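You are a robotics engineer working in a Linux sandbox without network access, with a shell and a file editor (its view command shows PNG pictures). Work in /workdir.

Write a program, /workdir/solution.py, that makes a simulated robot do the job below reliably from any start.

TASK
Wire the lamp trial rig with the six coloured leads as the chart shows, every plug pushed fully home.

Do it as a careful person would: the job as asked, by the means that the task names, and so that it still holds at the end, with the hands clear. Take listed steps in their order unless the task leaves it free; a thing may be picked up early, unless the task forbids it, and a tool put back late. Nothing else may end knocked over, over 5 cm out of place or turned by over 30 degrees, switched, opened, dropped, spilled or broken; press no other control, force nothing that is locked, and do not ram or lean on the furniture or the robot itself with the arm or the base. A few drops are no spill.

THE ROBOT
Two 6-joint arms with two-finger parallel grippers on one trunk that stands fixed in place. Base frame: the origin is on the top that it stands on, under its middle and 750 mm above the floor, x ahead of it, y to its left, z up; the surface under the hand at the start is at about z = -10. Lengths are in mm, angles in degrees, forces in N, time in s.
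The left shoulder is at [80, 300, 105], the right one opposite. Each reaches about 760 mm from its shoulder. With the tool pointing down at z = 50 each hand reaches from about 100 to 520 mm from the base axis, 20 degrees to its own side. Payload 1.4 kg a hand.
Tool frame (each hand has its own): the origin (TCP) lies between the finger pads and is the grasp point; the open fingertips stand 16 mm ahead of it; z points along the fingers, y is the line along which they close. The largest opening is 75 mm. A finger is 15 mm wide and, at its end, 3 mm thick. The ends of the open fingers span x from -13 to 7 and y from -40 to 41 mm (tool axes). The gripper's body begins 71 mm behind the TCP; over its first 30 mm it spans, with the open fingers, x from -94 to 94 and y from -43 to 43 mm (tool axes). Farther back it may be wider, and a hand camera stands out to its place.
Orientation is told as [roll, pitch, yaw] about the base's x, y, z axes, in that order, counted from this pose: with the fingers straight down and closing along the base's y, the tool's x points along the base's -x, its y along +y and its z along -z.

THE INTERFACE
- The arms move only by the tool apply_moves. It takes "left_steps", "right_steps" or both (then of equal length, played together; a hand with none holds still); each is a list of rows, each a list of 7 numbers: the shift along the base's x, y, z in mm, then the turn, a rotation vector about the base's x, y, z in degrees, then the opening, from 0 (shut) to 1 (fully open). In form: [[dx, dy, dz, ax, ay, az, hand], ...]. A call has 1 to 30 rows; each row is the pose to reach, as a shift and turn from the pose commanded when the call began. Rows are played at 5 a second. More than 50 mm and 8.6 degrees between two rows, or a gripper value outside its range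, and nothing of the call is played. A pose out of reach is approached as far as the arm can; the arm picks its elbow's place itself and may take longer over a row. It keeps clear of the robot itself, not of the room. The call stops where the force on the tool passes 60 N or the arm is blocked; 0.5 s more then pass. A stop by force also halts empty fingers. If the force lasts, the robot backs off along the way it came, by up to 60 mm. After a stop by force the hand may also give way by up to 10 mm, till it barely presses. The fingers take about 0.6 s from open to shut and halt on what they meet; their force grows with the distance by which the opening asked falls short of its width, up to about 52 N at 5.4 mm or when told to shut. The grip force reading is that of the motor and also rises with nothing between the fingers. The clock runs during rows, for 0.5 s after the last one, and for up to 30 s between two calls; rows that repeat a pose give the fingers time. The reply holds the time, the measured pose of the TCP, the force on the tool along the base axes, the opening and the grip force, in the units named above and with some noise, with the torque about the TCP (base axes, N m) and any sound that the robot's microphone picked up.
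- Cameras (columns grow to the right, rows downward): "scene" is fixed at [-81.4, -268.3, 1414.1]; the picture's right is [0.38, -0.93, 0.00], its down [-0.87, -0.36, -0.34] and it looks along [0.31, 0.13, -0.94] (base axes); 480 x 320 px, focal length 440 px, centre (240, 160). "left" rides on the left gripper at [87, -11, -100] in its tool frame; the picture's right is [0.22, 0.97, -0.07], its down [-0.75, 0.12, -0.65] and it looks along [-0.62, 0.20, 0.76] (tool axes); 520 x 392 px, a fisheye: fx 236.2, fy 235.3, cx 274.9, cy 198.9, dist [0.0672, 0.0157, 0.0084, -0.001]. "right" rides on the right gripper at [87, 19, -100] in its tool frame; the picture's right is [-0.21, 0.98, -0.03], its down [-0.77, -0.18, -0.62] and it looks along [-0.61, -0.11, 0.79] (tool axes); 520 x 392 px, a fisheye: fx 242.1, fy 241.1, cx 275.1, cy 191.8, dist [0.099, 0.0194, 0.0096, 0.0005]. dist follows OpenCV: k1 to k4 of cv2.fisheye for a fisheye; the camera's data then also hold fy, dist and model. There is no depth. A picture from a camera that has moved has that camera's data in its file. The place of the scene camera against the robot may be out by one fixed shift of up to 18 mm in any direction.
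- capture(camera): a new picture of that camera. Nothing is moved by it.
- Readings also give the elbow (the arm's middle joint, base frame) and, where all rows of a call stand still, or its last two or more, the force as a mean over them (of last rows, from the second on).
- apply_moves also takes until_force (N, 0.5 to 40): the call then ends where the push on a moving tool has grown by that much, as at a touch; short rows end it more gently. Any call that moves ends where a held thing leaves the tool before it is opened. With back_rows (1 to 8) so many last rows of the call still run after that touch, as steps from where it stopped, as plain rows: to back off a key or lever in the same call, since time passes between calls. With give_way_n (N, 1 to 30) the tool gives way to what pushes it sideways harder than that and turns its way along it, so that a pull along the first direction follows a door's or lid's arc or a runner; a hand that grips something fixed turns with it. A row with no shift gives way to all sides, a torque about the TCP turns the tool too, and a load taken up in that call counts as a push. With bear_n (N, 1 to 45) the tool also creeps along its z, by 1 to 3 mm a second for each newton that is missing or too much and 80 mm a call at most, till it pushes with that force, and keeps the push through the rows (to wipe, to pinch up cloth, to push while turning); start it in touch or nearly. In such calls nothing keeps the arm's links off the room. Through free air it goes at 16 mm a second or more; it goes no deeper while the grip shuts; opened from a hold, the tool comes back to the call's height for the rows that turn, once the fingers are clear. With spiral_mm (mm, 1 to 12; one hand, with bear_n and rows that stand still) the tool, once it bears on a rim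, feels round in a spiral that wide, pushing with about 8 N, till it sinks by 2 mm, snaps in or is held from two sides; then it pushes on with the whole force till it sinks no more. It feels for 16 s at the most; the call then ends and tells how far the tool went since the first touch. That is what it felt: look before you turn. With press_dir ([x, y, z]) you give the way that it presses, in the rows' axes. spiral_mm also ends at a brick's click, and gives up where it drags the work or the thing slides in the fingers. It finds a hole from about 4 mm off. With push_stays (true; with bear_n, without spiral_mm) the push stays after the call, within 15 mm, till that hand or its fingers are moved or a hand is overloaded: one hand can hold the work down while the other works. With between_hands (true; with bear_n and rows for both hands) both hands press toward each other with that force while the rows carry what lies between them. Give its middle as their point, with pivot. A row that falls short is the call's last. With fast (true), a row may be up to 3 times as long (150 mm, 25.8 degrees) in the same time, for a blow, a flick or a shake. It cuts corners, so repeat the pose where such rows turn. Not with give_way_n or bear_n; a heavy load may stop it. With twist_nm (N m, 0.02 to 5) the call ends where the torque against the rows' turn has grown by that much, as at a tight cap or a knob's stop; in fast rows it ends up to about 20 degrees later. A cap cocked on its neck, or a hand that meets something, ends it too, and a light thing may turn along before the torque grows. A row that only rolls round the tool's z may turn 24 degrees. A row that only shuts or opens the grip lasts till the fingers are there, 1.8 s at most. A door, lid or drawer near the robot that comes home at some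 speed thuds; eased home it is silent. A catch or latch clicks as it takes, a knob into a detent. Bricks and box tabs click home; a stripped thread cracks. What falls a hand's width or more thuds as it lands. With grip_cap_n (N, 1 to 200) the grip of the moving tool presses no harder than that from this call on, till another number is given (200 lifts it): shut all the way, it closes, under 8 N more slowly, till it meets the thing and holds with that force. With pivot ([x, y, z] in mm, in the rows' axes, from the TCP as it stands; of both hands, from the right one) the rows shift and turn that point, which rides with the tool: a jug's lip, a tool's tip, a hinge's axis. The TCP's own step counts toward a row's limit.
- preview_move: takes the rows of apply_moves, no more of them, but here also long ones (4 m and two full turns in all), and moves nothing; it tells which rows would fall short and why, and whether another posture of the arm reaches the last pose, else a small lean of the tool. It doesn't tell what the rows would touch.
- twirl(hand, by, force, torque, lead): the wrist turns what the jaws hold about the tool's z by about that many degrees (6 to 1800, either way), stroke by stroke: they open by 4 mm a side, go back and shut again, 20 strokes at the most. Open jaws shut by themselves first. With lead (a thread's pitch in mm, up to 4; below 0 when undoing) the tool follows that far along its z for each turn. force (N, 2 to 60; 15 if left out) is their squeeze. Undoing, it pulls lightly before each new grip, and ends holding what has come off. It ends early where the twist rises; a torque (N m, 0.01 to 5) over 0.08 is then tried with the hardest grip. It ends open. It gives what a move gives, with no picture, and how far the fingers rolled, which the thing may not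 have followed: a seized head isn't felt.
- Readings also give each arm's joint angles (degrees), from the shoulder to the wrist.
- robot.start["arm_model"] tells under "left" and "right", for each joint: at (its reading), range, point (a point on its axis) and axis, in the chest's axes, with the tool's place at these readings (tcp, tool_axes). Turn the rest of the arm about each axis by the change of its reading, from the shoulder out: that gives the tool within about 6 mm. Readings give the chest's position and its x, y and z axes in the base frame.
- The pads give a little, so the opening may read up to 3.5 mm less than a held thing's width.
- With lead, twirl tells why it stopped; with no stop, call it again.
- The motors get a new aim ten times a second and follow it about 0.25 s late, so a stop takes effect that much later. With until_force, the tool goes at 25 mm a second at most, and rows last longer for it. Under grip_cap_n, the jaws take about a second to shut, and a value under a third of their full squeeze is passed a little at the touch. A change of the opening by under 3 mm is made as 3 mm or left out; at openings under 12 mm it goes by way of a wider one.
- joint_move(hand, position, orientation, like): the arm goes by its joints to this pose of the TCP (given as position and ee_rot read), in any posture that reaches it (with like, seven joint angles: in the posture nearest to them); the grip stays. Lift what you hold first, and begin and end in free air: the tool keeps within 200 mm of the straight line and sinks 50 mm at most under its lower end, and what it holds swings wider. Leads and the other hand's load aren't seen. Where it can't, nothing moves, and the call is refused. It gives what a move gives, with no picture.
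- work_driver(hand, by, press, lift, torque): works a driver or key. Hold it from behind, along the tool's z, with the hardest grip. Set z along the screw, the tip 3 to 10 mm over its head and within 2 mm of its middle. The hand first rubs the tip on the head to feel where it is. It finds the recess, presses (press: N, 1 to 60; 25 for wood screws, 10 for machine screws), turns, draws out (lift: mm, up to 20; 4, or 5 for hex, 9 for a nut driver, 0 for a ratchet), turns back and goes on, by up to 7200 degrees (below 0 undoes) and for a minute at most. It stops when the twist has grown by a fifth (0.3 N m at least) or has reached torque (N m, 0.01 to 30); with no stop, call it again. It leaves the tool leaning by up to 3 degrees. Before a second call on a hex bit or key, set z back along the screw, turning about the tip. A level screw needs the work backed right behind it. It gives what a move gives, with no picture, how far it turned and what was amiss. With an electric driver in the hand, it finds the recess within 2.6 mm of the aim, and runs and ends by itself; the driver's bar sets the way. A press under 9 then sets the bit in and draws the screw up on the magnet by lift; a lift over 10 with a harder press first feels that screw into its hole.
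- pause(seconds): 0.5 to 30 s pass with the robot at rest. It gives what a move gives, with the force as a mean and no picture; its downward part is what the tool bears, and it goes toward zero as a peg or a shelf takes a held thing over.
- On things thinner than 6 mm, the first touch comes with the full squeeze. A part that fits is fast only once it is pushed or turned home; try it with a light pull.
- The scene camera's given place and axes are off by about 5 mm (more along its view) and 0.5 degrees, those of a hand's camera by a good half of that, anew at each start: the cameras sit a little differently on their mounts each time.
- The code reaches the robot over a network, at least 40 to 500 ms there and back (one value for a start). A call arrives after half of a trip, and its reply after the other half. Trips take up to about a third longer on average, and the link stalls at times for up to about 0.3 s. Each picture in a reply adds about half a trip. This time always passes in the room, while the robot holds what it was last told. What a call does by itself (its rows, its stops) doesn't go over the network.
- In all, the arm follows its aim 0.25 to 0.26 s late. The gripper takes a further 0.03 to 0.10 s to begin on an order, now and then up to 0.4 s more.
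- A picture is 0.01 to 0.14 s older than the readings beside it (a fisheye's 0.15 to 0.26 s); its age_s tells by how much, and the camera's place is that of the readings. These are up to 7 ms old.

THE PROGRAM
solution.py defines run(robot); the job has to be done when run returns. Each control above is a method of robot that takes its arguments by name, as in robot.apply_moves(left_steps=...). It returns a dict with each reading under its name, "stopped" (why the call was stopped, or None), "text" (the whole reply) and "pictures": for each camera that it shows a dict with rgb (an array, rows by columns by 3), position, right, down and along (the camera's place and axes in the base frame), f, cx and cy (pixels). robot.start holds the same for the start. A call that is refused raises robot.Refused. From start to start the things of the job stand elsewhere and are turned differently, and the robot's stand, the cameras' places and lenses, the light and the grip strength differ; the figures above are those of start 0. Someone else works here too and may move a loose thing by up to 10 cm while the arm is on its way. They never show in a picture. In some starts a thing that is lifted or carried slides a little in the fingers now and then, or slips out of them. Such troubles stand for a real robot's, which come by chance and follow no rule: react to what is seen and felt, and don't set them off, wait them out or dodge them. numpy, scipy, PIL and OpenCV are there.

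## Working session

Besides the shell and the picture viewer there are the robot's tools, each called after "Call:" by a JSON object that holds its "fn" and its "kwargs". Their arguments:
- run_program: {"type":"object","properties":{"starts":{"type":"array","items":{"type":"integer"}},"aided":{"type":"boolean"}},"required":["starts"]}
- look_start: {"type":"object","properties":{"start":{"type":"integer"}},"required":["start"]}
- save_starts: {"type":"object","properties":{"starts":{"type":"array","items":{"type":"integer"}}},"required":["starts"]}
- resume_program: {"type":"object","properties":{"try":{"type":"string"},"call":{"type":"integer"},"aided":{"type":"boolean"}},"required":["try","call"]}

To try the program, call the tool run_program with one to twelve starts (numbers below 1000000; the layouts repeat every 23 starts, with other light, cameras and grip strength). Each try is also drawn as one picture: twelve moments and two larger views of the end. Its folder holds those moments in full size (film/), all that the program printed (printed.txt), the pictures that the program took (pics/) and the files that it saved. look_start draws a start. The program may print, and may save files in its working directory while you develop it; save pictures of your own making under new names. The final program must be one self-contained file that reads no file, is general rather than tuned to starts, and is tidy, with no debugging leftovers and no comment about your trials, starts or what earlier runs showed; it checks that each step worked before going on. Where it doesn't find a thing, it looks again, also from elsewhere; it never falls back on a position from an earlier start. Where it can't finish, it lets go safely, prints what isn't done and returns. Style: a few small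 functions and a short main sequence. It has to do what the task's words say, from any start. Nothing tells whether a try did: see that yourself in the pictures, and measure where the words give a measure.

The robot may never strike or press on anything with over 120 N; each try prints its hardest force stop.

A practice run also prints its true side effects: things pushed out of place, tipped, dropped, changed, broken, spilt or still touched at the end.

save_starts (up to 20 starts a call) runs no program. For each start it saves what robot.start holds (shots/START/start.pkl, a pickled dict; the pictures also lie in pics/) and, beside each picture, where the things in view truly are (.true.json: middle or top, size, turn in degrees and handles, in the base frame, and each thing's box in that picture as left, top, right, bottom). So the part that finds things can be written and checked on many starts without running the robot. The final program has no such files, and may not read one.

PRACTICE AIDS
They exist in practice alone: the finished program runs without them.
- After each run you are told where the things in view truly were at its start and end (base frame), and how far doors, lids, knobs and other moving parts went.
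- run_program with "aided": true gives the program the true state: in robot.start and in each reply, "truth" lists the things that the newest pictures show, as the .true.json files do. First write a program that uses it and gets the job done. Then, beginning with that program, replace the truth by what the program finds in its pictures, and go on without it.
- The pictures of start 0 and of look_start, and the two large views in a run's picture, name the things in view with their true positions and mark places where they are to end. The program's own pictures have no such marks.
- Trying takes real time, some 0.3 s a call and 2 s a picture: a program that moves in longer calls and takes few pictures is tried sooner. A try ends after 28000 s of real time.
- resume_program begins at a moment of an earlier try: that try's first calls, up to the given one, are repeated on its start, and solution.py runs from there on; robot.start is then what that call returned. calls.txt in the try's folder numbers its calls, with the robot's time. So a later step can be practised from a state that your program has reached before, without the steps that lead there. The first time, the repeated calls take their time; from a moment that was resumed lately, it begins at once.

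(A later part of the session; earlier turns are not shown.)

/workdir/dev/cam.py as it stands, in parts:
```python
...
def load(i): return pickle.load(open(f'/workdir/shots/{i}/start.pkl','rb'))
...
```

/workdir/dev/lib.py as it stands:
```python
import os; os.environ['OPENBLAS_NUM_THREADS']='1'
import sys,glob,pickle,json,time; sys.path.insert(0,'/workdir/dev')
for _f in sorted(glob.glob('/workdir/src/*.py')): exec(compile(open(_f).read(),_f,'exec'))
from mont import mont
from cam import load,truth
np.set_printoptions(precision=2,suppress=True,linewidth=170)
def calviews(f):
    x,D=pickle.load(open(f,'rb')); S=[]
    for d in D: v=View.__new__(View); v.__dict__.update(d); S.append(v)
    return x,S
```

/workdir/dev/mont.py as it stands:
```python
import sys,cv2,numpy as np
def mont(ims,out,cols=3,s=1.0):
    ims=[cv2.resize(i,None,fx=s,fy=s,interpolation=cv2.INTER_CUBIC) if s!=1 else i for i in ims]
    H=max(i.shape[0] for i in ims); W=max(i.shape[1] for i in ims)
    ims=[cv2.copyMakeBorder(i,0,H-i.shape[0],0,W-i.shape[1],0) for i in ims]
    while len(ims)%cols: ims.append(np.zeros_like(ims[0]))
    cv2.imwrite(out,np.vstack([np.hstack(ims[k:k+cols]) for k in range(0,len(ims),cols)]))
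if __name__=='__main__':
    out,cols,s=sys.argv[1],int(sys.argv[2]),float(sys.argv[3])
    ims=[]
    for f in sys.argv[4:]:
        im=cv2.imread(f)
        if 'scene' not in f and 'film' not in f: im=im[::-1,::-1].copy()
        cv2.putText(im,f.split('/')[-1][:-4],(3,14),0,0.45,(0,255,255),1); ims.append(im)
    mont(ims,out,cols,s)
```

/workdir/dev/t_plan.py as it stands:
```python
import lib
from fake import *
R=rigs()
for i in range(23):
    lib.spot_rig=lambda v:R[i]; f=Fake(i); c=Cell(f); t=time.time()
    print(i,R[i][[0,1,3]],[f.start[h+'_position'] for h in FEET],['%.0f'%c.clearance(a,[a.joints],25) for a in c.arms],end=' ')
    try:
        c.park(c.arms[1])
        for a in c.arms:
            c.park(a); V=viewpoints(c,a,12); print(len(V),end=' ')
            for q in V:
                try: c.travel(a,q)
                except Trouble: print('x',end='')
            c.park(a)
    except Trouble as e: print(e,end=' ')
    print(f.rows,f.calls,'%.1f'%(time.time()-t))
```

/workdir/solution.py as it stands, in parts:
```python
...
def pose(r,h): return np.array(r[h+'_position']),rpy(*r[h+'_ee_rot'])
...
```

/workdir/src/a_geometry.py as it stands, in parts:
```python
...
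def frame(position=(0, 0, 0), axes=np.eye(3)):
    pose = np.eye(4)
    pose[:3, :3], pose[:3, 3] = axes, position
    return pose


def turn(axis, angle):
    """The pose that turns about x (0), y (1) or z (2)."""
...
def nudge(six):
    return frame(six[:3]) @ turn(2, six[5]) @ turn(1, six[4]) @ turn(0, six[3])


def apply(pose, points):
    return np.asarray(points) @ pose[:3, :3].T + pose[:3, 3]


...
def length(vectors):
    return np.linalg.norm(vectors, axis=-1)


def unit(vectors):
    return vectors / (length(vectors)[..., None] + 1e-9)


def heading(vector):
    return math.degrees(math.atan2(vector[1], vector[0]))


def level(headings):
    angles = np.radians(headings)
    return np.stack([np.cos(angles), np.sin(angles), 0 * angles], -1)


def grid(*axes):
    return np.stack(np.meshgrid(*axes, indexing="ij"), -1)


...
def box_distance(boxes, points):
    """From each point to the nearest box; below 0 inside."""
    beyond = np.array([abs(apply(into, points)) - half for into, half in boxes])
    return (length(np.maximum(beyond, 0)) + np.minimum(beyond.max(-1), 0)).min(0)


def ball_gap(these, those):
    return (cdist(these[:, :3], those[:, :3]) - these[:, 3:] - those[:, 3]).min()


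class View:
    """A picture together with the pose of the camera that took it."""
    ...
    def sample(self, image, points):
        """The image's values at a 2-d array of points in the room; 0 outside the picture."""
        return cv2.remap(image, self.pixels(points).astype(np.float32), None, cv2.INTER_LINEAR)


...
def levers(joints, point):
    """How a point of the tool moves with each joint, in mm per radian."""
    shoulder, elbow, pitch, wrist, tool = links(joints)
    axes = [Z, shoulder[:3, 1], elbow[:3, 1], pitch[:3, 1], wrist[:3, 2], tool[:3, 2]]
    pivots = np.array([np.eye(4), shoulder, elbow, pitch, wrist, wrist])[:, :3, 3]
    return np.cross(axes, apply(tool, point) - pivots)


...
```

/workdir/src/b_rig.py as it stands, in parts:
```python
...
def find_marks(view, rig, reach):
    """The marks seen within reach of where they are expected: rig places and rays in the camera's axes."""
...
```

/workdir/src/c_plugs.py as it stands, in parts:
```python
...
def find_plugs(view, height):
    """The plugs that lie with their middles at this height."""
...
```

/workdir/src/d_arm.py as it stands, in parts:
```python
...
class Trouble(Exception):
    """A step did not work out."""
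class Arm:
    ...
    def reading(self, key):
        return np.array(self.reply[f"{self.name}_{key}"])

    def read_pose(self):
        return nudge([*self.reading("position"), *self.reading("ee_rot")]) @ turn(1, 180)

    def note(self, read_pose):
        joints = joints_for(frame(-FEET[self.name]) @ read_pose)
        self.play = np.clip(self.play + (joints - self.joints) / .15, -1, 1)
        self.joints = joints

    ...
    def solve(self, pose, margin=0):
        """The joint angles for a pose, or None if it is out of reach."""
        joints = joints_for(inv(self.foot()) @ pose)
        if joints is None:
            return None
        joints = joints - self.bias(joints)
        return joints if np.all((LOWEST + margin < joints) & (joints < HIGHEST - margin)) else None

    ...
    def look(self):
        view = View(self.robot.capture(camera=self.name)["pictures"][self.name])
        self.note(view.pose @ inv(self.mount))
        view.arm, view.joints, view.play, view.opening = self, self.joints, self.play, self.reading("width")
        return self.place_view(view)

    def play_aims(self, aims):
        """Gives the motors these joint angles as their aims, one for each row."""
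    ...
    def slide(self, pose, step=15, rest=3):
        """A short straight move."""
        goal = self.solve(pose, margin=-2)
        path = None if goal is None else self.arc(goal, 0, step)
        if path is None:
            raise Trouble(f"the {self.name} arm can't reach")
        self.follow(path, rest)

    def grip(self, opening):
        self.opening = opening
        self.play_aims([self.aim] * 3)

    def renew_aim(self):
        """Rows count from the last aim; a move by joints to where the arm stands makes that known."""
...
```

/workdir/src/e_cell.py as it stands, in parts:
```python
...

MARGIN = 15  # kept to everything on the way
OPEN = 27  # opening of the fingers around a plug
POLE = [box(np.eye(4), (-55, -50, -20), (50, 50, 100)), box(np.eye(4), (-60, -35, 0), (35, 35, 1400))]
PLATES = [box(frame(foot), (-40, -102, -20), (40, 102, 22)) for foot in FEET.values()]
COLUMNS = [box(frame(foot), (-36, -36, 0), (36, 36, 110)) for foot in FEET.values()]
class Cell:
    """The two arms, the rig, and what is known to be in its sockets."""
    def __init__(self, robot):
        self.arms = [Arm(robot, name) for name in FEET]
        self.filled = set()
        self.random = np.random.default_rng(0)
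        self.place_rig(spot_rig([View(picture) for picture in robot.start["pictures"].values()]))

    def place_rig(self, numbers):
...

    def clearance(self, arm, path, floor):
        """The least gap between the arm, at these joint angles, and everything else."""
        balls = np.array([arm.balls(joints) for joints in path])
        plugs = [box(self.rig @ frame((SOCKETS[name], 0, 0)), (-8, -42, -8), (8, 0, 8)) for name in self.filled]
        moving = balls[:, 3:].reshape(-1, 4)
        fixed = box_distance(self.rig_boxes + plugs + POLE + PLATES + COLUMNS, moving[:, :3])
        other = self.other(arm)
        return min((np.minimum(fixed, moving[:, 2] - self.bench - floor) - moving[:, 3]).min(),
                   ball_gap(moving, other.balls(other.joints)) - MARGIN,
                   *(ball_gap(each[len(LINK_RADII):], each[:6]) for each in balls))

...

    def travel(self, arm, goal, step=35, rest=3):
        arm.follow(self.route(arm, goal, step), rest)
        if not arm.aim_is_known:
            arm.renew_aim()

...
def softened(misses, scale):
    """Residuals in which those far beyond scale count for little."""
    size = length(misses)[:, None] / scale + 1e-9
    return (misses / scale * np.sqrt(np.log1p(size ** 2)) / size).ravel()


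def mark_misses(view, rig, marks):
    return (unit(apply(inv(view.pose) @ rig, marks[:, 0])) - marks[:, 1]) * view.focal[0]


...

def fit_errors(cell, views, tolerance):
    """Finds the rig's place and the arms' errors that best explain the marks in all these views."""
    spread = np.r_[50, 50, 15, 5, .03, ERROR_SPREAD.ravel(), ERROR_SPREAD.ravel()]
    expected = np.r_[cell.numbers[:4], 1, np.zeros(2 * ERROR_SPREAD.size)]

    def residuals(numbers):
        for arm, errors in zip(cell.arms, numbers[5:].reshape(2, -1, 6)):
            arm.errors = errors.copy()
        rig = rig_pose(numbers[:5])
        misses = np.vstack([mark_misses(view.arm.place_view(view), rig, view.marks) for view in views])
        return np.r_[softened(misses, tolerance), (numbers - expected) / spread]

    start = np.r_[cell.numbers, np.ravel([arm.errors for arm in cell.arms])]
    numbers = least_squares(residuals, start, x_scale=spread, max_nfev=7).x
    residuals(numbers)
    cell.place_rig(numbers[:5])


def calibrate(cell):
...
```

```bash
cd /workdir && python3 - <<'E'
p='src/e_cell.py'; s=open(p).read()
a=s.index('    def clearance'); b=s.index('    def travel')
s=s[:a]+'''    def clearance(self, arm, path, floor=FLOOR):
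        """The gap between the arm and everything else, for each posture of a path."""
        balls = np.array([arm.balls(joints) for joints in path])
        plugs = [box(self.rig @ frame((SOCKETS[name], 0, 0)), (-8, -42, -8), (8, 0, 8)) for name in self.filled]
        centres, radii = balls[:, 3:, :3], balls[:, 3:, 3]
        fixed = box_distance(self.rig_boxes + plugs + POLE + PLATES + COLUMNS, centres)
        other = self.other(arm).balls(self.other(arm).joints)
        return np.minimum((np.minimum(fixed, centres[..., 2] - self.bench - floor) - radii).min(1),
                          [min(ball_gap(each, other) - 15, ball_gap(each[len(LINK_RADII):], each[:6])) for each in balls])

    def fits(self, arm, pose, gap, floor=FLOOR):
        """The joint angles for a pose at which the arm keeps clear, or None."""
        joints = arm.solve(pose)
        return joints if joints is not None and self.clearance(arm, [joints], floor) >= gap else None

    def route(self, arm, goal, step):
        """The least bent way that keeps the margin, or gains it soon if it starts or ends closer."""
        first, last = self.clearance(arm, [arm.joints, goal]) - 2
        tried = []
        for size in np.linspace(0, 200, 150):
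            path = arm.arc(goal, size * unit(self.random.normal(size=3) + Z / 2), step)
            if path is not None:
                gain = 3 * np.arange(len(path))
                wanted = np.minimum(np.minimum(first + gain, last + gain[::-1]), self.margin)
                tried.append(((wanted - self.clearance(arm, path)).max(), size, path))
                if tried[-1][0] <= 0:
                    break
        if not tried or min(tried)[0] > self.margin / 2:
            raise Trouble(f"no free way for the {arm.name} arm")
        return min(tried)[2]

'''+s[b:]
s=s.replace('MARGIN = 15  # kept to everything on the way','FLOOR = 25  # height over the bench that is left to the leads').replace('        self.filled = set()\n','        self.filled = set()\n        self.margin = 30\n').replace('''        fit_errors(cell, views, tolerance)
''','''        fit_errors(cell, views, tolerance)
    cell.margin = 15
''')
open(p,'w').write(s)
E
python3 dev/t_plan.py 2>&1 | grep -v ' 12 12 [0-9]* 3[01] ' | cut -c1-200 | tail
cat > dev/hook.py <<'E'
import pickle as _pk, time as _t, traceback as _tb
np.set_printoptions(precision=2,suppress=True,linewidth=200)
VIEWS=[]; CELLS=[]; CALLS=[]; _f=open('dev.txt','w'); _t0=_t.time()
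def log(*a): print('%4d %5.0f'%(len(CALLS),_t.time()-_t0),*a,file=_f,flush=True)
_look=Arm.look
def _l(s): v=_look(s); v.call=len(CALLS); VIEWS.append(v); return v
Arm.look=_l
_ci=Cell.__init__
def _c(s,r): CELLS.append(s); _ci(s,r)
Cell.__init__=_c
class _R:
    def __init__(s,r): s.r=r; s.start=r.start; s.Refused=r.Refused
    def __getattr__(s,n):
        def f(**k):
            r=getattr(s.r,n)(**k); CALLS.append((n,k,{a:b for a,b in r.items() if a!='pictures'}))
            x={a:r[a] for a in set(r)-set(s.start) if 'mean' not in a and 'allow' not in a and a!='taken'}
            if x or r['stopped']: log('EXTRA',x,r['stopped'])
            return r
        return f
_run=run
def run(robot):
    try: _run(_R(robot))
    finally:
        c=CELLS[0]; log('end')
        _pk.dump(dict(numbers=c.numbers,bench=c.bench,errors=[a.errors for a in c.arms],calls=CALLS,start=robot.start,
                      views=[dict(v.__dict__,arm=v.arm.name) for v in VIEWS]),open('log.pkl','wb'))
E
cat > dev/e7.py <<'E'
def lookat(eye,target):
    a=unit(target-eye); r=unit(np.cross(a,-Z)); return frame(eye,np.array([r,np.cross(a,r),a]).T)
def local_rig(view,rig,reach=5):
    marks=find_marks(view,rig,reach); piv=view.tool
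    f=lambda six: piv@nudge(six)@inv(piv)@rig
    six=least_squares(lambda six: np.r_[softened(mark_misses(view,f(six),marks),.5),six/[2,2,2,.3,.3,.3]],np.zeros(6)).x
    return f(six),len(marks),six
def run(robot):
    cell=Cell(robot); views=calibrate(cell); L,R=cell.arms
    e=np.concatenate([length(mark_misses(v,cell.rig,v.marks)) for v in views]); log(cell.numbers,[len(v.marks) for v in views],np.percentile(e,[50,90])); log(L.errors,R.errors)
    def near(v,c): return max((p for p in find_plugs(v,cell.bench+RADIUS) if length(p[0][:2,3]-c[:2])<30),key=lambda p:p[1])[0]
    def tr(): return [t['centre'] for t in CALLS[-1][2]['truth'] if t['name']=='brown lead plug']
    G=frame((-7,0,0))@turn(1,180-35)@frame((0,0,-8))
    P=frame((351,-37,cell.bench+RADIUS))@turn(2,-100)
    cell.travel(L,L.solve(frame(60*Z)@P@G)); P=near(L.look(),P[:3,3]); log('plug',P[:3,3],heading(P[:3,0]))
    L.slide(frame(10*Z)@P@G); v=L.look(); log('err',apply(inv(P)@L.pose()@inv(G),0*Z))
    L.slide(frame(-3*Z)@P@G,5); v=L.look(); log('err',apply(inv(P)@L.pose()@inv(G),0*Z),L.reading('mean force'))
    L.grip(0); L.look(); H=inv(L.pose())@P; log('held',L.reading('width'),H[:3,3],H[:3,0],apply(inv(P)@L.pose()@inv(G),0*Z))
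    H=frame(H[:3,3]*[1,0,1])@turn(1,math.degrees(math.atan2(-H[2,0],H[0,0])))
    L.slide(frame(55*Z)@P@G); L.look()
    TIP=H@frame((HALF_BODY+PIN,0,0))
    def socket(rig): return frame(apply(rig,(SOCKETS['SURGE IN'],0,0)),unit(rig[:3,:3]))@turn(2,90)
    S=socket(cell.rig)
    cell.travel(L,L.solve(S@frame((-35,0,10))@inv(TIP)),20); L.look(); log(tr())
    best=None
    for _ in range(4000):
        eye=apply(S,cell.random.uniform((-110,-260,20),(-30,-120,140))); T=lookat(eye,apply(S,(-20,0,0)))@turn(0,cell.random.uniform(-35,-5))@turn(1,cell.random.uniform(-45,45))@inv(R.mount)
        q=cell.fits(R,T,12)
        if q is not None and (best is None or length(eye-S[:3,3])<best[0]): best=length(eye-S[:3,3]),q
    log('observer',best); cell.travel(R,best[1]); R.look()
    rig=cell.rig
    def see(tag,obs=False):
        v=L.look(); r,n,six=local_rig(v,cell.rig); t=inv(socket(r))@L.pose()@TIP
        log(tag,'tip',t[:3,3],np.degrees(t[1:3,0]),'enc',(inv(S)@L.pose()@TIP)[:3,3],n,'F',L.reading('ft_force'),tr())
        if obs: R.look()
        return socket(r)
    def aim(off,F):
        q=L.solve(S@frame(off)@inv(TIP)); return q+levers(q,TIP[:3,3])@(F*S[:3,0])/STIFFNESS
    def push(off,F,rest=3):
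        a=aim(off,F); n=int(abs(a-L.aim).max()/3)+1; L.play_aims(list(np.linspace(L.aim,a,n+1)[1:])+[a]*rest)
    L.slide(S@frame((-15,0,-3))@inv(TIP),8); S=see('standoff',1)
    for k in range(4):
        L.slide(S@frame((-2,0,0))@inv(TIP),4); S=see('near')
        if length((inv(S)@L.pose()@TIP)[1:3,3])<.8: break
    R.look()
    for d,F in ((0,2),(1,4),(3,6),(6,9),(9,12),(9,16),(9,20),(9,25),(9,10),(9,0),(9,-2),(9,-4),(9,-6),(9,-8),(9,0)):
        push((d,0,0),F); see('F %d'%F,F in(4,12,25,0))
    L.grip(22); see('open',1)
    L.slide(frame(40*Z-10*X)@L.pose()); see('up',1)
E
cat > dev/build.sh <<'E'
#!/bin/sh
cd /workdir; cat src/*.py "$@" > solution.py; python3 -m py_compile solution.py; rm -rf __pycache__; wc -l solution.py; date
E
chmod +x dev/build.sh; dev/build.sh dev/e7.py dev/hook.py
```

```text
/workdir/dev/t_plan.py:6: DeprecationWarning: Conversion of an array with ndim > 0 to a scalar is deprecated, and will error in future. Ensure you extract a single element from your array before perfo
  print(i,R[i][[0,1,3]],[f.start[h+'_position'] for h in FEET],['%.0f'%c.clearance(a,[a.joints],25) for a in c.arms],end=' ')
699 solution.py
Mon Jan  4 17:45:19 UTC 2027
```

Call:
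{"fn": "run_program", "kwargs": {"starts": [0], "aided": true}}

```text
start 0: the program crashed; ended at 140 s after 69 calls; force stops 0; side effects: tr brown lead b is still touched; picture: runs/011_start0/film.png
truly, at the start (base frame, mm): brown rig lead middle [354.0, 109.0, -7.0]; brown lead plug middle [298.0, 231.0, -3.0], turned 26.0 degrees; brown lead plug middle [358.0, -30.0, -3.0], turned 170.0 degrees; black rig lead middle [202.0, 20.0, -7.0]; black lead plug middle [186.0, 164.0, -3.0], turned 24.0 degrees; black lead plug middle [154.0, -124.0, -3.0], turned 153.0 degrees; purple rig lead middle [279.0, 173.0, -7.0]; purple lead plug middle [188.0, 270.0, -3.0], turned -113.0 degrees; purple lead plug middle [285.0, 41.0, -3.0], turned -33.0 degrees; red rig lead middle [165.0, -233.0, -7.0]; red lead plug middle [205.0, -36.0, -3.0], turned -7.0 degrees; red lead plug middle [199.0, -412.0, -3.0], turned -126.0 degrees; yellow rig lead middle [338.0, -274.0, -7.0]; yellow lead plug middle [400.0, -140.0, -3.0], turned -45.0 degrees; yellow lead plug middle [362.0, -416.0, -3.0], turned -150.0 degrees; white rig lead middle [303.0, -326.0, -7.0]
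truly, at the end (base frame, mm): brown rig lead middle [241.0, 263.0, 9.0]; brown lead plug middle [221.0, 384.0, -3.0], turned -32.0 degrees; brown lead plug middle [346.0, 209.0, 36.0], turned -91.0 degrees; black rig lead middle [202.0, 20.0, -7.0]; black lead plug middle [186.0, 164.0, -3.0], turned 24.0 degrees; black lead plug middle [154.0, -124.0, -3.0], turned 153.0 degrees; purple rig lead middle [279.0, 173.0, -7.0]; purple lead plug middle [188.0, 270.0, -3.0], turned -113.0 degrees; purple lead plug middle [285.0, 41.0, -3.0], turned -33.0 degrees; red rig lead middle [165.0, -233.0, -7.0]; red lead plug middle [205.0, -36.0, -3.0], turned -7.0 degrees; red lead plug middle [199.0, -412.0, -3.0], turned -126.0 degrees; yellow rig lead middle [338.0, -274.0, -7.0]; yellow lead plug middle [400.0, -140.0, -3.0], turned -45.0 degrees; yellow lead plug middle [362.0, -416.0, -3.0], turned -150.0 degrees; white rig lead middle [303.0, -326.0, -7.0]
Traceback (most recent call last):
  File "solution.py", line 695, in run
    try: _run(_R(robot))
         ~~~~^^^^^^^^^^^
  File "solution.py", line 665, in run
    L.slide(S@frame((-15,0,-3))@inv(TIP),8); S=see('standoff',1)
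    ~~~~~~~^^^^^^^^^^^^^^^^^^^^^^^^^^^^^^^^
  File "solution.py", line 473, in slide
    self.follow(path, rest)
    ~~~~~~~~~~~^^^^^^^^^^^^
  File "solution.py", line 448, in follow
    self.play_aims(aims + aims[-1:] * rest)
    ~~~~~~~~~~~~~~^^^^^^^^^^^^^^^^^^^^^^^^^
  File "solution.py", line 438, in play_aims
    raise Trouble(f"the {self.name} arm stopped: {self.reply['stopped'] or 'out of reach'}")
<run_path>.Trouble: the left arm stopped: out of reach
```

```bash
cd /workdir && cat runs/011_start0/dev.txt
```

```text
  54    83 [422.01 -73.63  32.66   5.21   0.99] [8, 10, 8, 10, 12, 16, 10, 7, 17, 11, 5, 7, 6, 0, 10, 9, 8, 8, 10, 4, 8, 6, 9, 0] [0.32 0.63]
  54    83 [[-1.06  0.75 -0.42 -0.05 -0.01 -0.21]
 [-0.82  3.41  3.76 -0.07  0.16  0.12]
 [-0.53  0.59 -0.79  0.07 -1.   -0.  ]
 [-0.   -1.05  0.18 -2.95 -2.06  0.  ]
 [-0.09 -0.01  0.05 -0.04 -0.14  0.01]] [[-1.45  0.81  0.36  2.29  0.51 -1.23]
 [ 0.27  0.5  -3.71  0.05 -0.16 -0.17]
 [ 0.53 -0.6   0.61 -0.22 -0.92 -0.  ]
 [-0.   -0.35  0.04 -3.64 -2.83 -0.  ]
 [-0.12  0.01 -0.01 -0.1  -0.11  0.02]]
  56    89 plug [351.33 -37.59  -2.34] -100.0
  58    91 err [-0.98  1.55 13.63]
  60    93 err [-1.12  1.26  2.76] [-0.1   1.74  2.94]
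  62    95 held 12.1 [-4.   -0.32 13.94] [-0.81 -0.    0.58] [0.29 0.32 2.58]
  66   106 [[222.0, 383.0, -3.0], [340.0, 208.0, 40.0]]
  66   108 observer (np.float64(150.5887780214365), array([53.7 , 40.2 , 68.21, 13.8 , -6.4 , -4.48]))
  69   116 EXTRA {'left hand out of reach, approached as far as the arm can': 'row 2 (row 2: the arm would meet the other arm; short by 6.0 mm and 1.0 degrees)'} None
  69   116 end
```

```bash
cd /workdir && P=runs/011_start0/pics; python3 dev/mont.py v/a.png 3 1.2 $(ls $P/*.png | tail -7 | sed 2d); tail -8 runs/011_start0/calls.txt | cut -c1-150
```

```text
62 123.7 s capture
63 125.7 s apply_moves
64 125.8 s capture
65 130.7 s apply_moves
66 130.8 s capture
67 138.5 s apply_moves
68 138.6 s capture
69 139.6 s apply_moves
```

View /workdir/v/a.png

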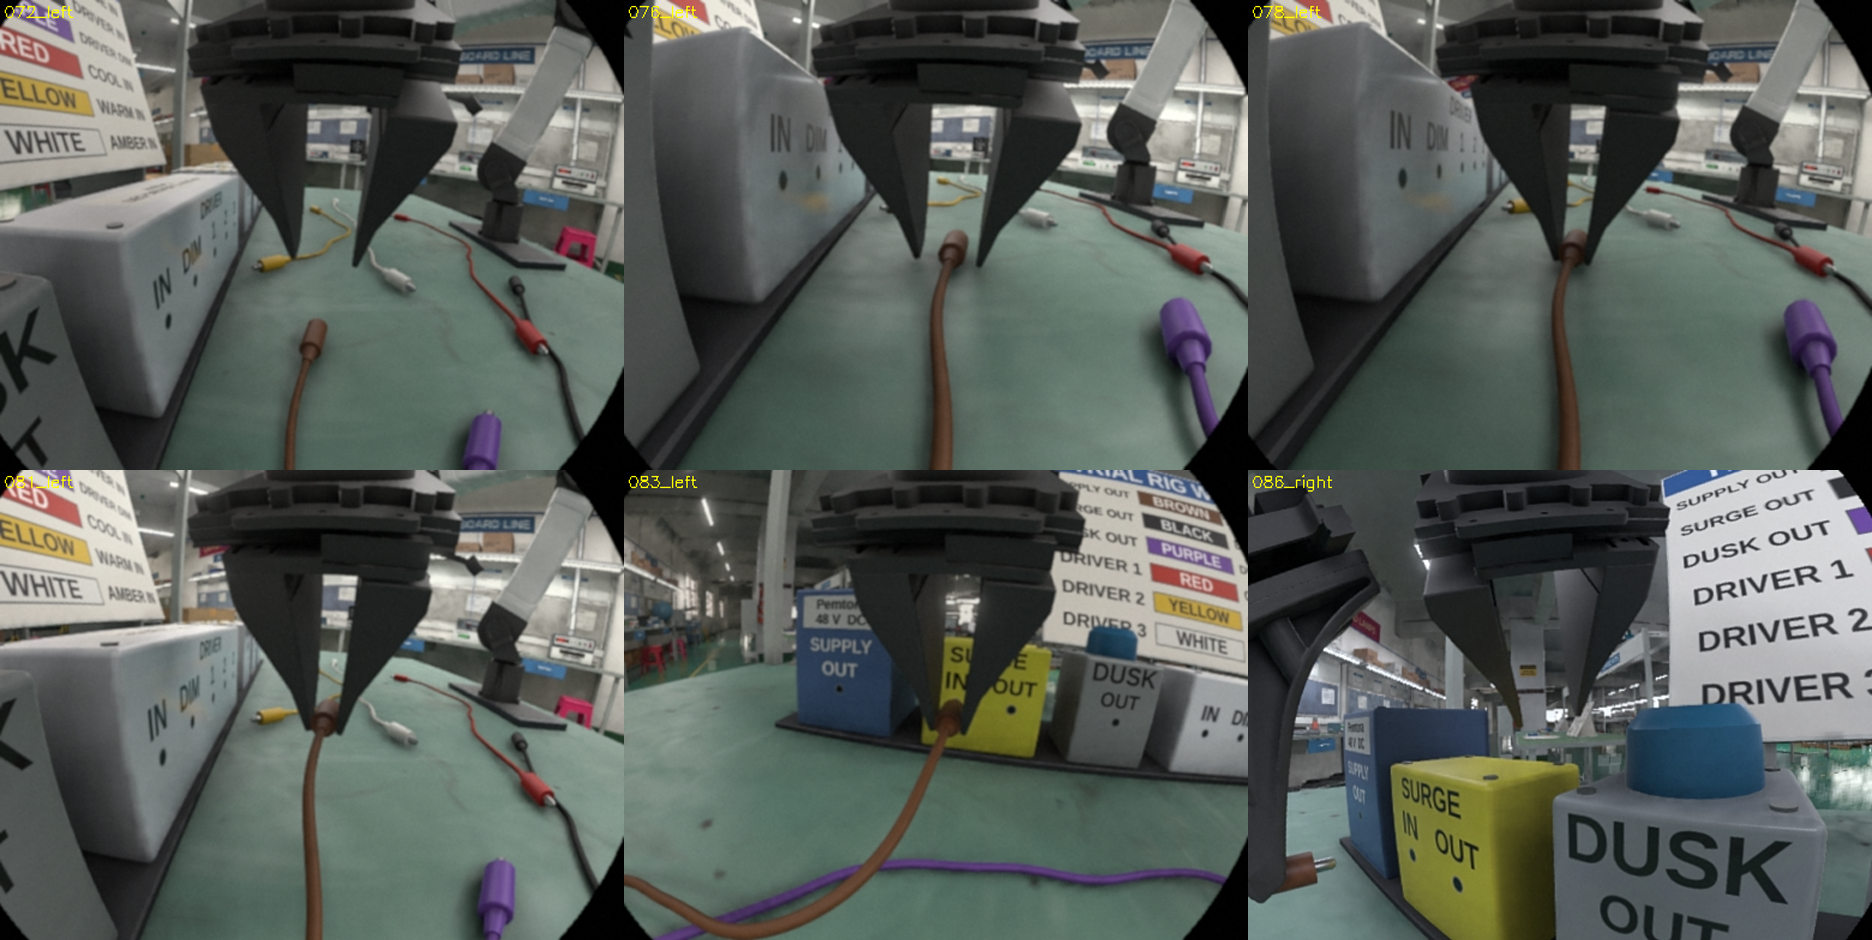

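```bash
cd /workdir && cat >> dev/lib.py <<'E'
def loadrun(run):
    """A cell and the views of a logged try."""
    D=pickle.load(open(f'/workdir/runs/{run}/log.pkl','rb')); g=globals(); old=g['spot_rig']; g['spot_rig']=lambda v:D['numbers']
    c=Cell(type('R',(),dict(start=D['start']))); g['spot_rig']=old; c.bench=D['bench']; c.margin=15
    for a,e in zip(c.arms,D['errors']): a.errors=e
    V=[]
    for d in D['views']: v=View.__new__(View); v.__dict__.update(d); v.arm=c.arms[d['arm']=='right']; V.append(v)
    return c,V,D['calls']
E
cat > dev/t_f.py <<'E'
from lib import *
c,V,C=loadrun('011_start0'); T=V[-2].tool; v=V[-1]
im=v.sample((255*(v.rgb/255)**.6).astype(np.uint8),apply(T,grid(np.arange(-110,30,.2),[-7],np.arange(30,-110,-.2))[:,0,:,::-1]))[...,::-1].copy()
im[::50,::3]=(0,255,255); im[::3,::50]=(0,255,255); im[550]=im[:,150]=(0,0,255); cv2.imwrite('v/a.png',im)
E
python3 dev/t_f.py
python3 - <<'E'
s=open('/workdir/dev/e7.py').read()
a=s.index('    cell=Cell(robot)'); b=s.index('    def tr()'); c=s.index('    G=frame'); d=s.index('    TIP=')
s=s[:a]+'''    D=_pk.load(open('/workdir/runs/011_start0/log.pkl','rb')); now=robot.start; robot.start=D['start']; cell=Cell(robot); L,R=cell.arms; cell.place_rig(D['numbers']); cell.margin=15
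    for a,e,o in zip(cell.arms,D['errors'],(0,27)): a.errors=e; a.reply=now; a.note(a.read_pose()); a.opening=o; a.renew_aim()
'''+s[b:c]+'    H=frame((-4,0,13.94))@turn(1,math.degrees(math.atan2(-.58,-.81)))\n'+s[d:]
s=s.replace("(-110,-260,20),(-30,-120,140)","(-130,-300,20),(-30,-190,140)").replace("q=cell.fits(R,T,12)","q=cell.fits(R,T,12)\n        if q is not None and ball_gap(R.balls(q),L.balls(L.joints))<65: q=None").replace("uniform(-45,45)","uniform(-35,35)")
open('/workdir/dev/e8.py','w').write(s)
E
sed -i 's/ball_gap(each, other) - 15/ball_gap(each, other) - 35/' src/e_cell.py; dev/build.sh dev/e8.py dev/hook.py
```

```text
692 solution.py
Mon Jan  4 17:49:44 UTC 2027
```

View /workdir/v/a.png

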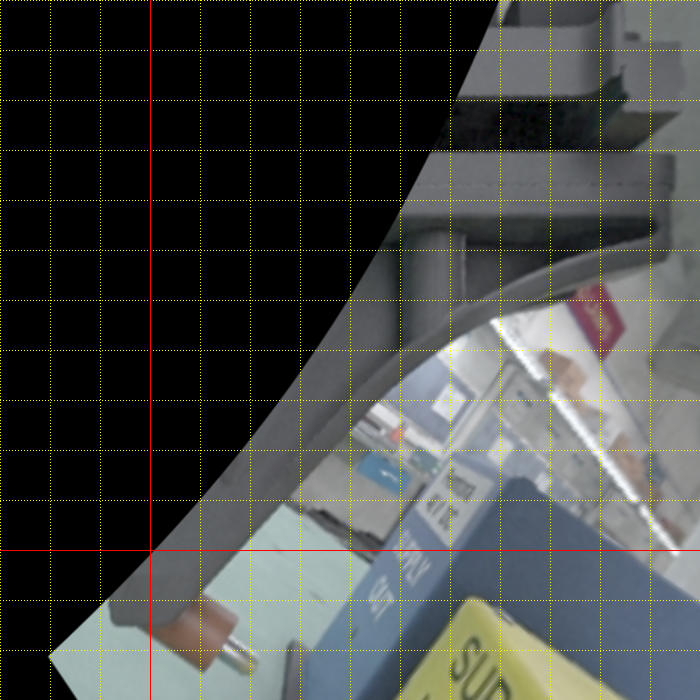

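Call:
{"fn": "resume_program", "kwargs": {"try": "011_start0", "call": 65, "aided": true}}

```text
start 0: the program ran to its end; ended at 189 s after 59 calls; force stops 0; side effects: none; picture: runs/012_start0/film.png
truly, at the start (base frame, mm): brown rig lead middle [354.0, 109.0, -7.0]; brown lead plug middle [298.0, 231.0, -3.0], turned 26.0 degrees; brown lead plug middle [358.0, -30.0, -3.0], turned 170.0 degrees; black rig lead middle [202.0, 20.0, -7.0]; black lead plug middle [186.0, 164.0, -3.0], turned 24.0 degrees; black lead plug middle [154.0, -124.0, -3.0], turned 153.0 degrees; purple rig lead middle [279.0, 173.0, -7.0]; purple lead plug middle [188.0, 270.0, -3.0], turned -113.0 degrees; purple lead plug middle [285.0, 41.0, -3.0], turned -33.0 degrees; red rig lead middle [165.0, -233.0, -7.0]; red lead plug middle [205.0, -36.0, -3.0], turned -7.0 degrees; red lead plug middle [199.0, -412.0, -3.0], turned -126.0 degrees; yellow rig lead middle [338.0, -274.0, -7.0]; yellow lead plug middle [400.0, -140.0, -3.0], turned -45.0 degrees; yellow lead plug middle [362.0, -416.0, -3.0], turned -150.0 degrees; white rig lead middle [303.0, -326.0, -7.0]
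truly, at the end (base frame, mm): brown rig lead middle [272.0, 270.0, 7.0]; brown lead plug middle [214.0, 388.0, -3.0], turned -5.0 degrees; brown lead plug middle [384.0, 215.0, 32.0], turned -98.0 degrees; black rig lead middle [202.0, 20.0, -7.0]; black lead plug middle [186.0, 164.0, -3.0], turned 24.0 degrees; black lead plug middle [154.0, -124.0, -3.0], turned 153.0 degrees; purple rig lead middle [279.0, 173.0, -7.0]; purple lead plug middle [188.0, 270.0, -3.0], turned -113.0 degrees; purple lead plug middle [285.0, 41.0, -3.0], turned -33.0 degrees; red rig lead middle [165.0, -233.0, -7.0]; red lead plug middle [205.0, -36.0, -3.0], turned -7.0 degrees; red lead plug middle [199.0, -412.0, -3.0], turned -126.0 degrees; yellow rig lead middle [338.0, -274.0, -7.0]; yellow lead plug middle [400.0, -140.0, -3.0], turned -45.0 degrees; yellow lead plug middle [362.0, -416.0, -3.0], turned -150.0 degrees; white rig lead middle [303.0, -326.0, -7.0]
```

```bash
cd /workdir && cat runs/012*/dev.txt
```

```text
   4    85 [[222.0, 383.0, -3.0], [340.0, 208.0, 39.0]]
   4    87 observer (np.float64(215.93897141641938), array([ 44.65,  20.33, 105.36, -17.28,  11.76,  -4.87]))
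   8    97 standoff tip [-20.04   0.82  -6.17] [ 0.13 -0.57] enc [-19.15   1.69  -5.79] 7 F [-2.   1.4  0.1] [[220.0, 385.0, -3.0], [356.0, 213.0, 25.0]]
  11   101 near tip [-5.27  1.69 -1.87] [-0.09 -0.28] enc [-5.27  1.64 -1.58] 8 F [-1.4  1.1  0. ] [[217.0, 388.0, -3.0], [371.0, 216.0, 30.0]]
  13   104 near tip [-4.53  2.01 -1.52] [-0.07 -0.28] enc [-5.18  0.99 -1.75] 8 F [-1.9  0.4 -0.1] [[217.0, 388.0, -3.0], [372.0, 216.0, 30.0]]
  15   105 near tip [-4.59  2.09 -1.75] [-0.03 -0.31] enc [-4.64  2.03 -1.72] 7 F [-0.7  1.   0.1] [[217.0, 388.0, -3.0], [372.0, 216.0, 30.0]]
  17   107 near tip [-4.42  1.98 -2.21] [-0.02 -0.38] enc [-4.41  1.95 -2.46] 8 F [-0.3  1.4 -0.7] [[217.0, 388.0, -3.0], [372.0, 216.0, 29.0]]
  20   110 F 2 tip [-0.5  -0.05  0.29] [0.01 0.6 ] enc [-0.03  0.33  0.64] 8 F [-1.5  0.  -0.6] [[215.0, 388.0, -3.0], [376.0, 214.0, 31.0]]
  22   113 F 4 tip [ 1.07 -0.73  1.28] [0.07 1.  ] enc [2.09 0.3  1.96] 8 F [-3.8 -0.8 -0.3] [[215.0, 388.0, -3.0], [377.0, 214.0, 32.0]]
  25   116 F 6 tip [ 2.27 -0.29  0.41] [0.26 0.93] enc [3.77 0.67 1.59] 8 F [-6.3  0.7 -1.3] [[215.0, 388.0, -3.0], [378.0, 214.0, 31.0]]
  27   119 F 9 tip [ 4.14 -0.21  0.41] [0.17 1.07] enc [6.38 0.76 1.95] 7 F [-9.7 -0.6 -1.3] [[215.0, 388.0, -3.0], [380.0, 215.0, 31.0]]
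  28   121 EXTRA {'heard': 'snap'} None
  29   121 F 12 tip [ 8.45 -0.25  0.53] [0.34 1.66] enc [11.15  1.13  2.5 ] 7 F [-13.   -1.5  -0.3] [[214.0, 388.0, -3.0], [385.0, 215.0, 31.0]]
  32   124 F 16 tip [ 8.59 -0.3   0.53] [0.35 1.7 ] enc [12.23  0.59  3.19] 7 F [-16.6  -0.5   0.5] [[214.0, 388.0, -3.0], [385.0, 215.0, 31.0]]
  34   127 F 20 tip [ 9.3  -0.21  0.57] [0.66 1.84] enc [12.71  0.88  3.6 ] 5 F [-21.1   0.2  -1.1] [[214.0, 388.0, -3.0], [385.0, 215.0, 31.0]]
  36   129 F 25 tip [11.52  0.78  1.07] [0.96 2.04] enc [13.59  1.13  4.26] 3 F [-25.2  -1.9  -0.1] [[214.0, 388.0, -3.0], [385.0, 215.0, 31.0]]
  39   133 F 10 tip [ 8.51 -0.31  0.55] [0.35 1.5 ] enc [11.23  1.68  2.31] 7 F [-8.   1.2 -1.4] [[214.0, 388.0, -3.0], [385.0, 215.0, 31.0]]
  41   136 F 0 tip [ 8.44 -0.2   0.47] [0.15 0.74] enc [9.17 0.82 1.01] 8 F [-2.2  0.8  1. ] [[214.0, 388.0, -3.0], [385.0, 215.0, 31.0]]
  44   139 F -2 tip [ 8.35 -0.16  0.42] [0.1  0.37] enc [8.39 0.74 0.32] 8 F [-0.3  0.7 -0.6] [[214.0, 388.0, -3.0], [385.0, 215.0, 32.0]]
  46   141 F -4 tip [ 8.33 -0.12  0.4 ] [0.02 0.17] enc [ 8.   -0.07  0.36] 8 F [ 2.5 -0.3  0.2] [[214.0, 388.0, -3.0], [385.0, 215.0, 32.0]]
  48   143 F -6 tip [ 8.2  -0.08  0.37] [-0.02 -0.12] enc [ 6.64  0.23 -0.54] 8 F [3.2 1.  1.1] [[214.0, 388.0, -3.0], [385.0, 215.0, 32.0]]
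  50   145 F -8 tip [ 8.08 -0.05  0.34] [-0.07 -0.33] enc [ 5.56  0.04 -1.16] 8 F [5.5 0.  1.7] [[214.0, 388.0, -3.0], [384.0, 215.0, 32.0]]
  52   147 F 0 tip [ 8.34 -0.13  0.4 ] [0.04 0.27] enc [ 8.51 -0.19  0.54] 8 F [-2.1  0.2  0.9] [[214.0, 388.0, -3.0], [384.0, 215.0, 32.0]]
  55   149 open tip [ 7.72  0.01 -2.35] [ 0.16 -0.14] enc [ 7.83  0.01 -2.01] 8 F [-1.4  0.4 -0.2] [[214.0, 388.0, -3.0], [384.0, 215.0, 32.0]]
  58   152 up tip [-3.2   1.29 32.92] [-0.15 -0.66] enc [-3.03  1.26 33.74] 10 F [ 0.4  0.1 -0.8] [[214.0, 388.0, -3.0], [384.0, 215.0, 32.0]]
  59   152 end
```

```bash
cd /workdir && python3 - <<'E'
s=open('/workdir/dev/e8.py').read()
a=s.index('    best=None'); b=s.index('    rig=cell.rig'); c=s.index("    L.slide(S@frame((-15")
s=s[:a]+s[b:c]+'''    L.slide(S@frame((-10,0,-3))@inv(TIP),8); S=see('standoff')
    D=np.array([.4,.8,-.9,.8,.75,.6])
    for k,(r,an) in enumerate([(2,0),(2,90),(2,180),(2,270),(3,0),(3,90),(3,180),(3,270),(1.2,45),(1.2,225),(4,135),(4,315)]):
        y,z,_=r*level(an); log('--- offset %.1f %.1f'%(y,z))
        L.play_aims([aim((-5,y,z),0)]*2+[aim((d,y,z),0)+D*a*(-1)**i for i,(d,a) in enumerate(np.linspace((-5,1.7),(-.5,.4),10))]+[aim((0,y,z),0)]*2); see('dither')
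        push((0,y,z),1.5,2); see('touch')
        push((2,y,z),7); see('push')
        push((-1,y,z),-3,1); push((-8,y,z),0,2); log('back',(inv(S)@L.pose()@TIP)[:3,3])
'''
s=s.replace(",tr())\n        if obs",")\n        if obs").replace("np.degrees(t[1:3,0]),","")
open('/workdir/dev/e9.py','w').write(s)
E
dev/build.sh dev/e9.py dev/hook.py
```

```text
684 solution.py
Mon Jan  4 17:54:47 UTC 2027
```

Call:
{"fn": "resume_program", "kwargs": {"try": "011_start0", "call": 65, "aided": true}}

```text
start 0: the program ran to its end; ended at 262 s after 102 calls; force stops 0; side effects: tr brown lead b is still touched; picture: runs/013_start0/film.png
truly, at the start (base frame, mm): brown rig lead middle [354.0, 109.0, -7.0]; brown lead plug middle [298.0, 231.0, -3.0], turned 26.0 degrees; brown lead plug middle [358.0, -30.0, -3.0], turned 170.0 degrees; black rig lead middle [202.0, 20.0, -7.0]; black lead plug middle [186.0, 164.0, -3.0], turned 24.0 degrees; black lead plug middle [154.0, -124.0, -3.0], turned 153.0 degrees; purple rig lead middle [279.0, 173.0, -7.0]; purple lead plug middle [188.0, 270.0, -3.0], turned -113.0 degrees; purple lead plug middle [285.0, 41.0, -3.0], turned -33.0 degrees; red rig lead middle [165.0, -233.0, -7.0]; red lead plug middle [205.0, -36.0, -3.0], turned -7.0 degrees; red lead plug middle [199.0, -412.0, -3.0], turned -126.0 degrees; yellow rig lead middle [338.0, -274.0, -7.0]; yellow lead plug middle [400.0, -140.0, -3.0], turned -45.0 degrees; yellow lead plug middle [362.0, -416.0, -3.0], turned -150.0 degrees; white rig lead middle [303.0, -326.0, -7.0]
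truly, at the end (base frame, mm): brown rig lead middle [266.0, 272.0, 6.0]; brown lead plug middle [194.0, 387.0, -3.0], turned 7.0 degrees; brown lead plug middle [380.0, 215.0, 31.0], turned -111.0 degrees; black rig lead middle [202.0, 20.0, -7.0]; black lead plug middle [186.0, 164.0, -3.0], turned 24.0 degrees; black lead plug middle [154.0, -124.0, -3.0], turned 153.0 degrees; purple rig lead middle [279.0, 173.0, -7.0]; purple lead plug middle [188.0, 270.0, -3.0], turned -113.0 degrees; purple lead plug middle [285.0, 41.0, -3.0], turned -33.0 degrees; red rig lead middle [165.0, -233.0, -7.0]; red lead plug middle [205.0, -36.0, -3.0], turned -7.0 degrees; red lead plug middle [199.0, -412.0, -3.0], turned -126.0 degrees; yellow rig lead middle [338.0, -274.0, -7.0]; yellow lead plug middle [400.0, -140.0, -3.0], turned -45.0 degrees; yellow lead plug middle [362.0, -416.0, -3.0], turned -150.0 degrees; white rig lead middle [303.0, -326.0, -7.0]
```

```bash
cd /workdir && cut -c12- runs/013*/dev.txt
```

```text
[[222.0, 383.0, -3.0], [339.0, 208.0, 39.0]]
standoff tip [-13.91  -0.02  -6.27] enc [-12.83   0.67  -5.32] 8 F [-1.9  0.6 -0.3]
--- offset 2.0 0.0
dither tip [-4.77  3.74 -1.52] enc [-4.87  3.84 -1.56] 8 F [-1.7  1.   0.1]
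touch tip [-1.49  2.08  1.36] enc [-1.31  2.22  1.38] 7 F [-0.8  0.9 -0.8]
push tip [1.04 0.19 1.51] enc [2.19 0.6  2.13] 8 F [-6.2 -0.7 -2. ]
back [-9.7   3.14 -4.3 ]
--- offset 0.0 2.0
dither tip [-6.13  2.51 -2.52] enc [-6.42  1.96 -2.86] 7 F [-1.1  0.6 -0.1]
touch tip [-0.45  0.07  1.66] enc [-1.17 -0.46  0.88] 8 F [-1.2 -0.8  0. ]
push tip [ 0.85 -0.37  1.68] enc [ 1.63 -0.64  2.09] 8 F [-6.3 -0.3 -2.2]
back [-10.24   2.05  -2.39]
--- offset -2.0 0.0
dither tip [-5.7  -1.98 -1.09] enc [-5.67 -1.07 -1.44] 6 F [-0.6  0.4  0.5]
touch tip [-0.69 -3.54  1.33] enc [-0.68 -3.33  1.09] 7 F [-1.8  0.  -0.3]
push tip [-0.35 -3.76  1.34] enc [ 0.85 -3.36  1.89] 7 F [-9.4 -0.3  0.9]
back [-10.19  -1.24  -5.51]
--- offset -0.0 -2.0
dither tip [-3.97 -0.18 -2.24] enc [-4.66 -0.16 -3.28] 7 F [-1.3  0.6 -0.4]
touch tip [-0.37 -2.02 -0.31] enc [-0.82 -1.75 -1.03] 7 F [-1.1  1.4  0. ]
push tip [ 2.89 -0.22  0.35] enc [ 3.43 -0.43  0.83] 8 F [-5.5 -0.8 -1.3]
back [ 1.49 -1.17 -0.62]
--- offset 3.0 0.0
dither tip [ 2.56 -0.16  0.31] enc [ 1.94  0.46 -0.36] 8 F [-0.3  0.  -0.1]
touch tip [ 2.6  -0.18  0.3 ] enc [ 2.34  0.67 -0.07] 8 F [-1.2 -0.6 -1.6]
push tip [ 3.02 -0.25  0.36] enc [3.81 0.8  0.74] 8 F [-5.3 -1.2 -2.7]
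back [-2.2   1.77  1.7 ]
--- offset 0.0 3.0
dither tip [-5.42  1.93  0.35] enc [-6.15  1.69 -0.53] 8 F [-1.   0.3  0.1]
touch tip [-1.16 -0.35  2.89] enc [-1.41 -0.38  2.58] 8 F [-2.1  0.2  0.5]
push tip [-0.33 -0.76  3.7 ] enc [ 0.76 -0.71  4.23] 7 F [-9.7 -0.7  1.9]
back [-9.37  1.32 -0.03]
--- offset -3.0 0.0
dither tip [-6.31 -1.41 -1.98] enc [-6.49 -1.09 -2.37] 6 F [-1.1  0.1  0. ]
touch tip [-0.38 -4.59  1.55] enc [-0.43 -4.08  1.34] 7 F [-1.8 -0.7 -0.5]
push tip [-0.31 -4.67  1.55] enc [ 0.66 -4.09  1.92] 7 F [-9.7 -1.3  0.1]
back [-9.05 -1.15 -2.98]
--- offset -0.0 -3.0
dither tip [-4.41  1.57 -2.1 ] enc [-5.21  1.36 -3.13] 7 F [-0.8  0.7 -0.3]
touch tip [-0.07  0.81 -0.55] enc [-0.88  0.83 -1.71] 8 F [-1.3 -0.3 -0.1]
push tip [ 3.27 -0.23  0.3 ] enc [ 3.83 -0.31  0.47] 8 F [-6.3  0.2 -0.3]
back [ 1.59 -1.29 -0.72]
--- offset 0.8 0.8
dither tip [ 2.36 -0.1   0.33] enc [ 1.81 -0.76 -0.26] 8 F [ 0.5 -0.8 -1.4]
touch tip [ 2.34 -0.12  0.33] enc [ 2.24 -0.35  0.12] 8 F [-0.2  0.8 -2.9]
push tip [ 2.89 -0.2   0.4 ] enc [ 3.65 -0.32  1.08] 7 F [-4.9 -1.  -3.2]
back [-3.51 -0.78  0.73]
--- offset -0.8 -0.8
dither tip [-2.79 -0.17  0.68] enc [-3.39 -0.5  -0.15] 8 F [-1.1 -0.6  0. ]
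touch tip [-0.94 -1.18  1.56] enc [-0.97 -1.2   1.34] 8 F [-0.8  1.3 -0.8]
push tip [ 2.85 -0.23  0.34] enc [ 3.54 -0.22  0.81] 8 F [-6.   0.6 -1.9]
back [-2.97 -0.17 -0.11]
--- offset -2.8 2.8
dither tip [-4.68  0.15  0.03] enc [-4.72  0.26 -0.12] 8 F [-1.2  1.3 -1. ]
touch tip [-0.54 -2.06  3.26] enc [-1.02 -2.45  2.94] 8 F [-1.2  0.8  0.1]
push tip [-0.33 -2.19  3.34] enc [ 0.58 -2.39  3.69] 7 F [-8.2 -1.7  1. ]
back [-9.14 -1.06 -1.19]
--- offset 2.8 -2.8
dither tip [-5.48  3.74 -4.28] enc [-5.86  4.12 -4.98] 8 F [-1.   0.7 -0.3]
touch tip [-0.78  1.32 -1.45] enc [-1.26  1.9  -2.19] 8 F [-0.6  1.2 -0.8]
push tip [ 3.51 -0.26  0.29] enc [4.06 0.24 0.37] 8 F [-7.8  0.6 -1.3]
back [ 2.47 -0.67 -0.37]
end
```

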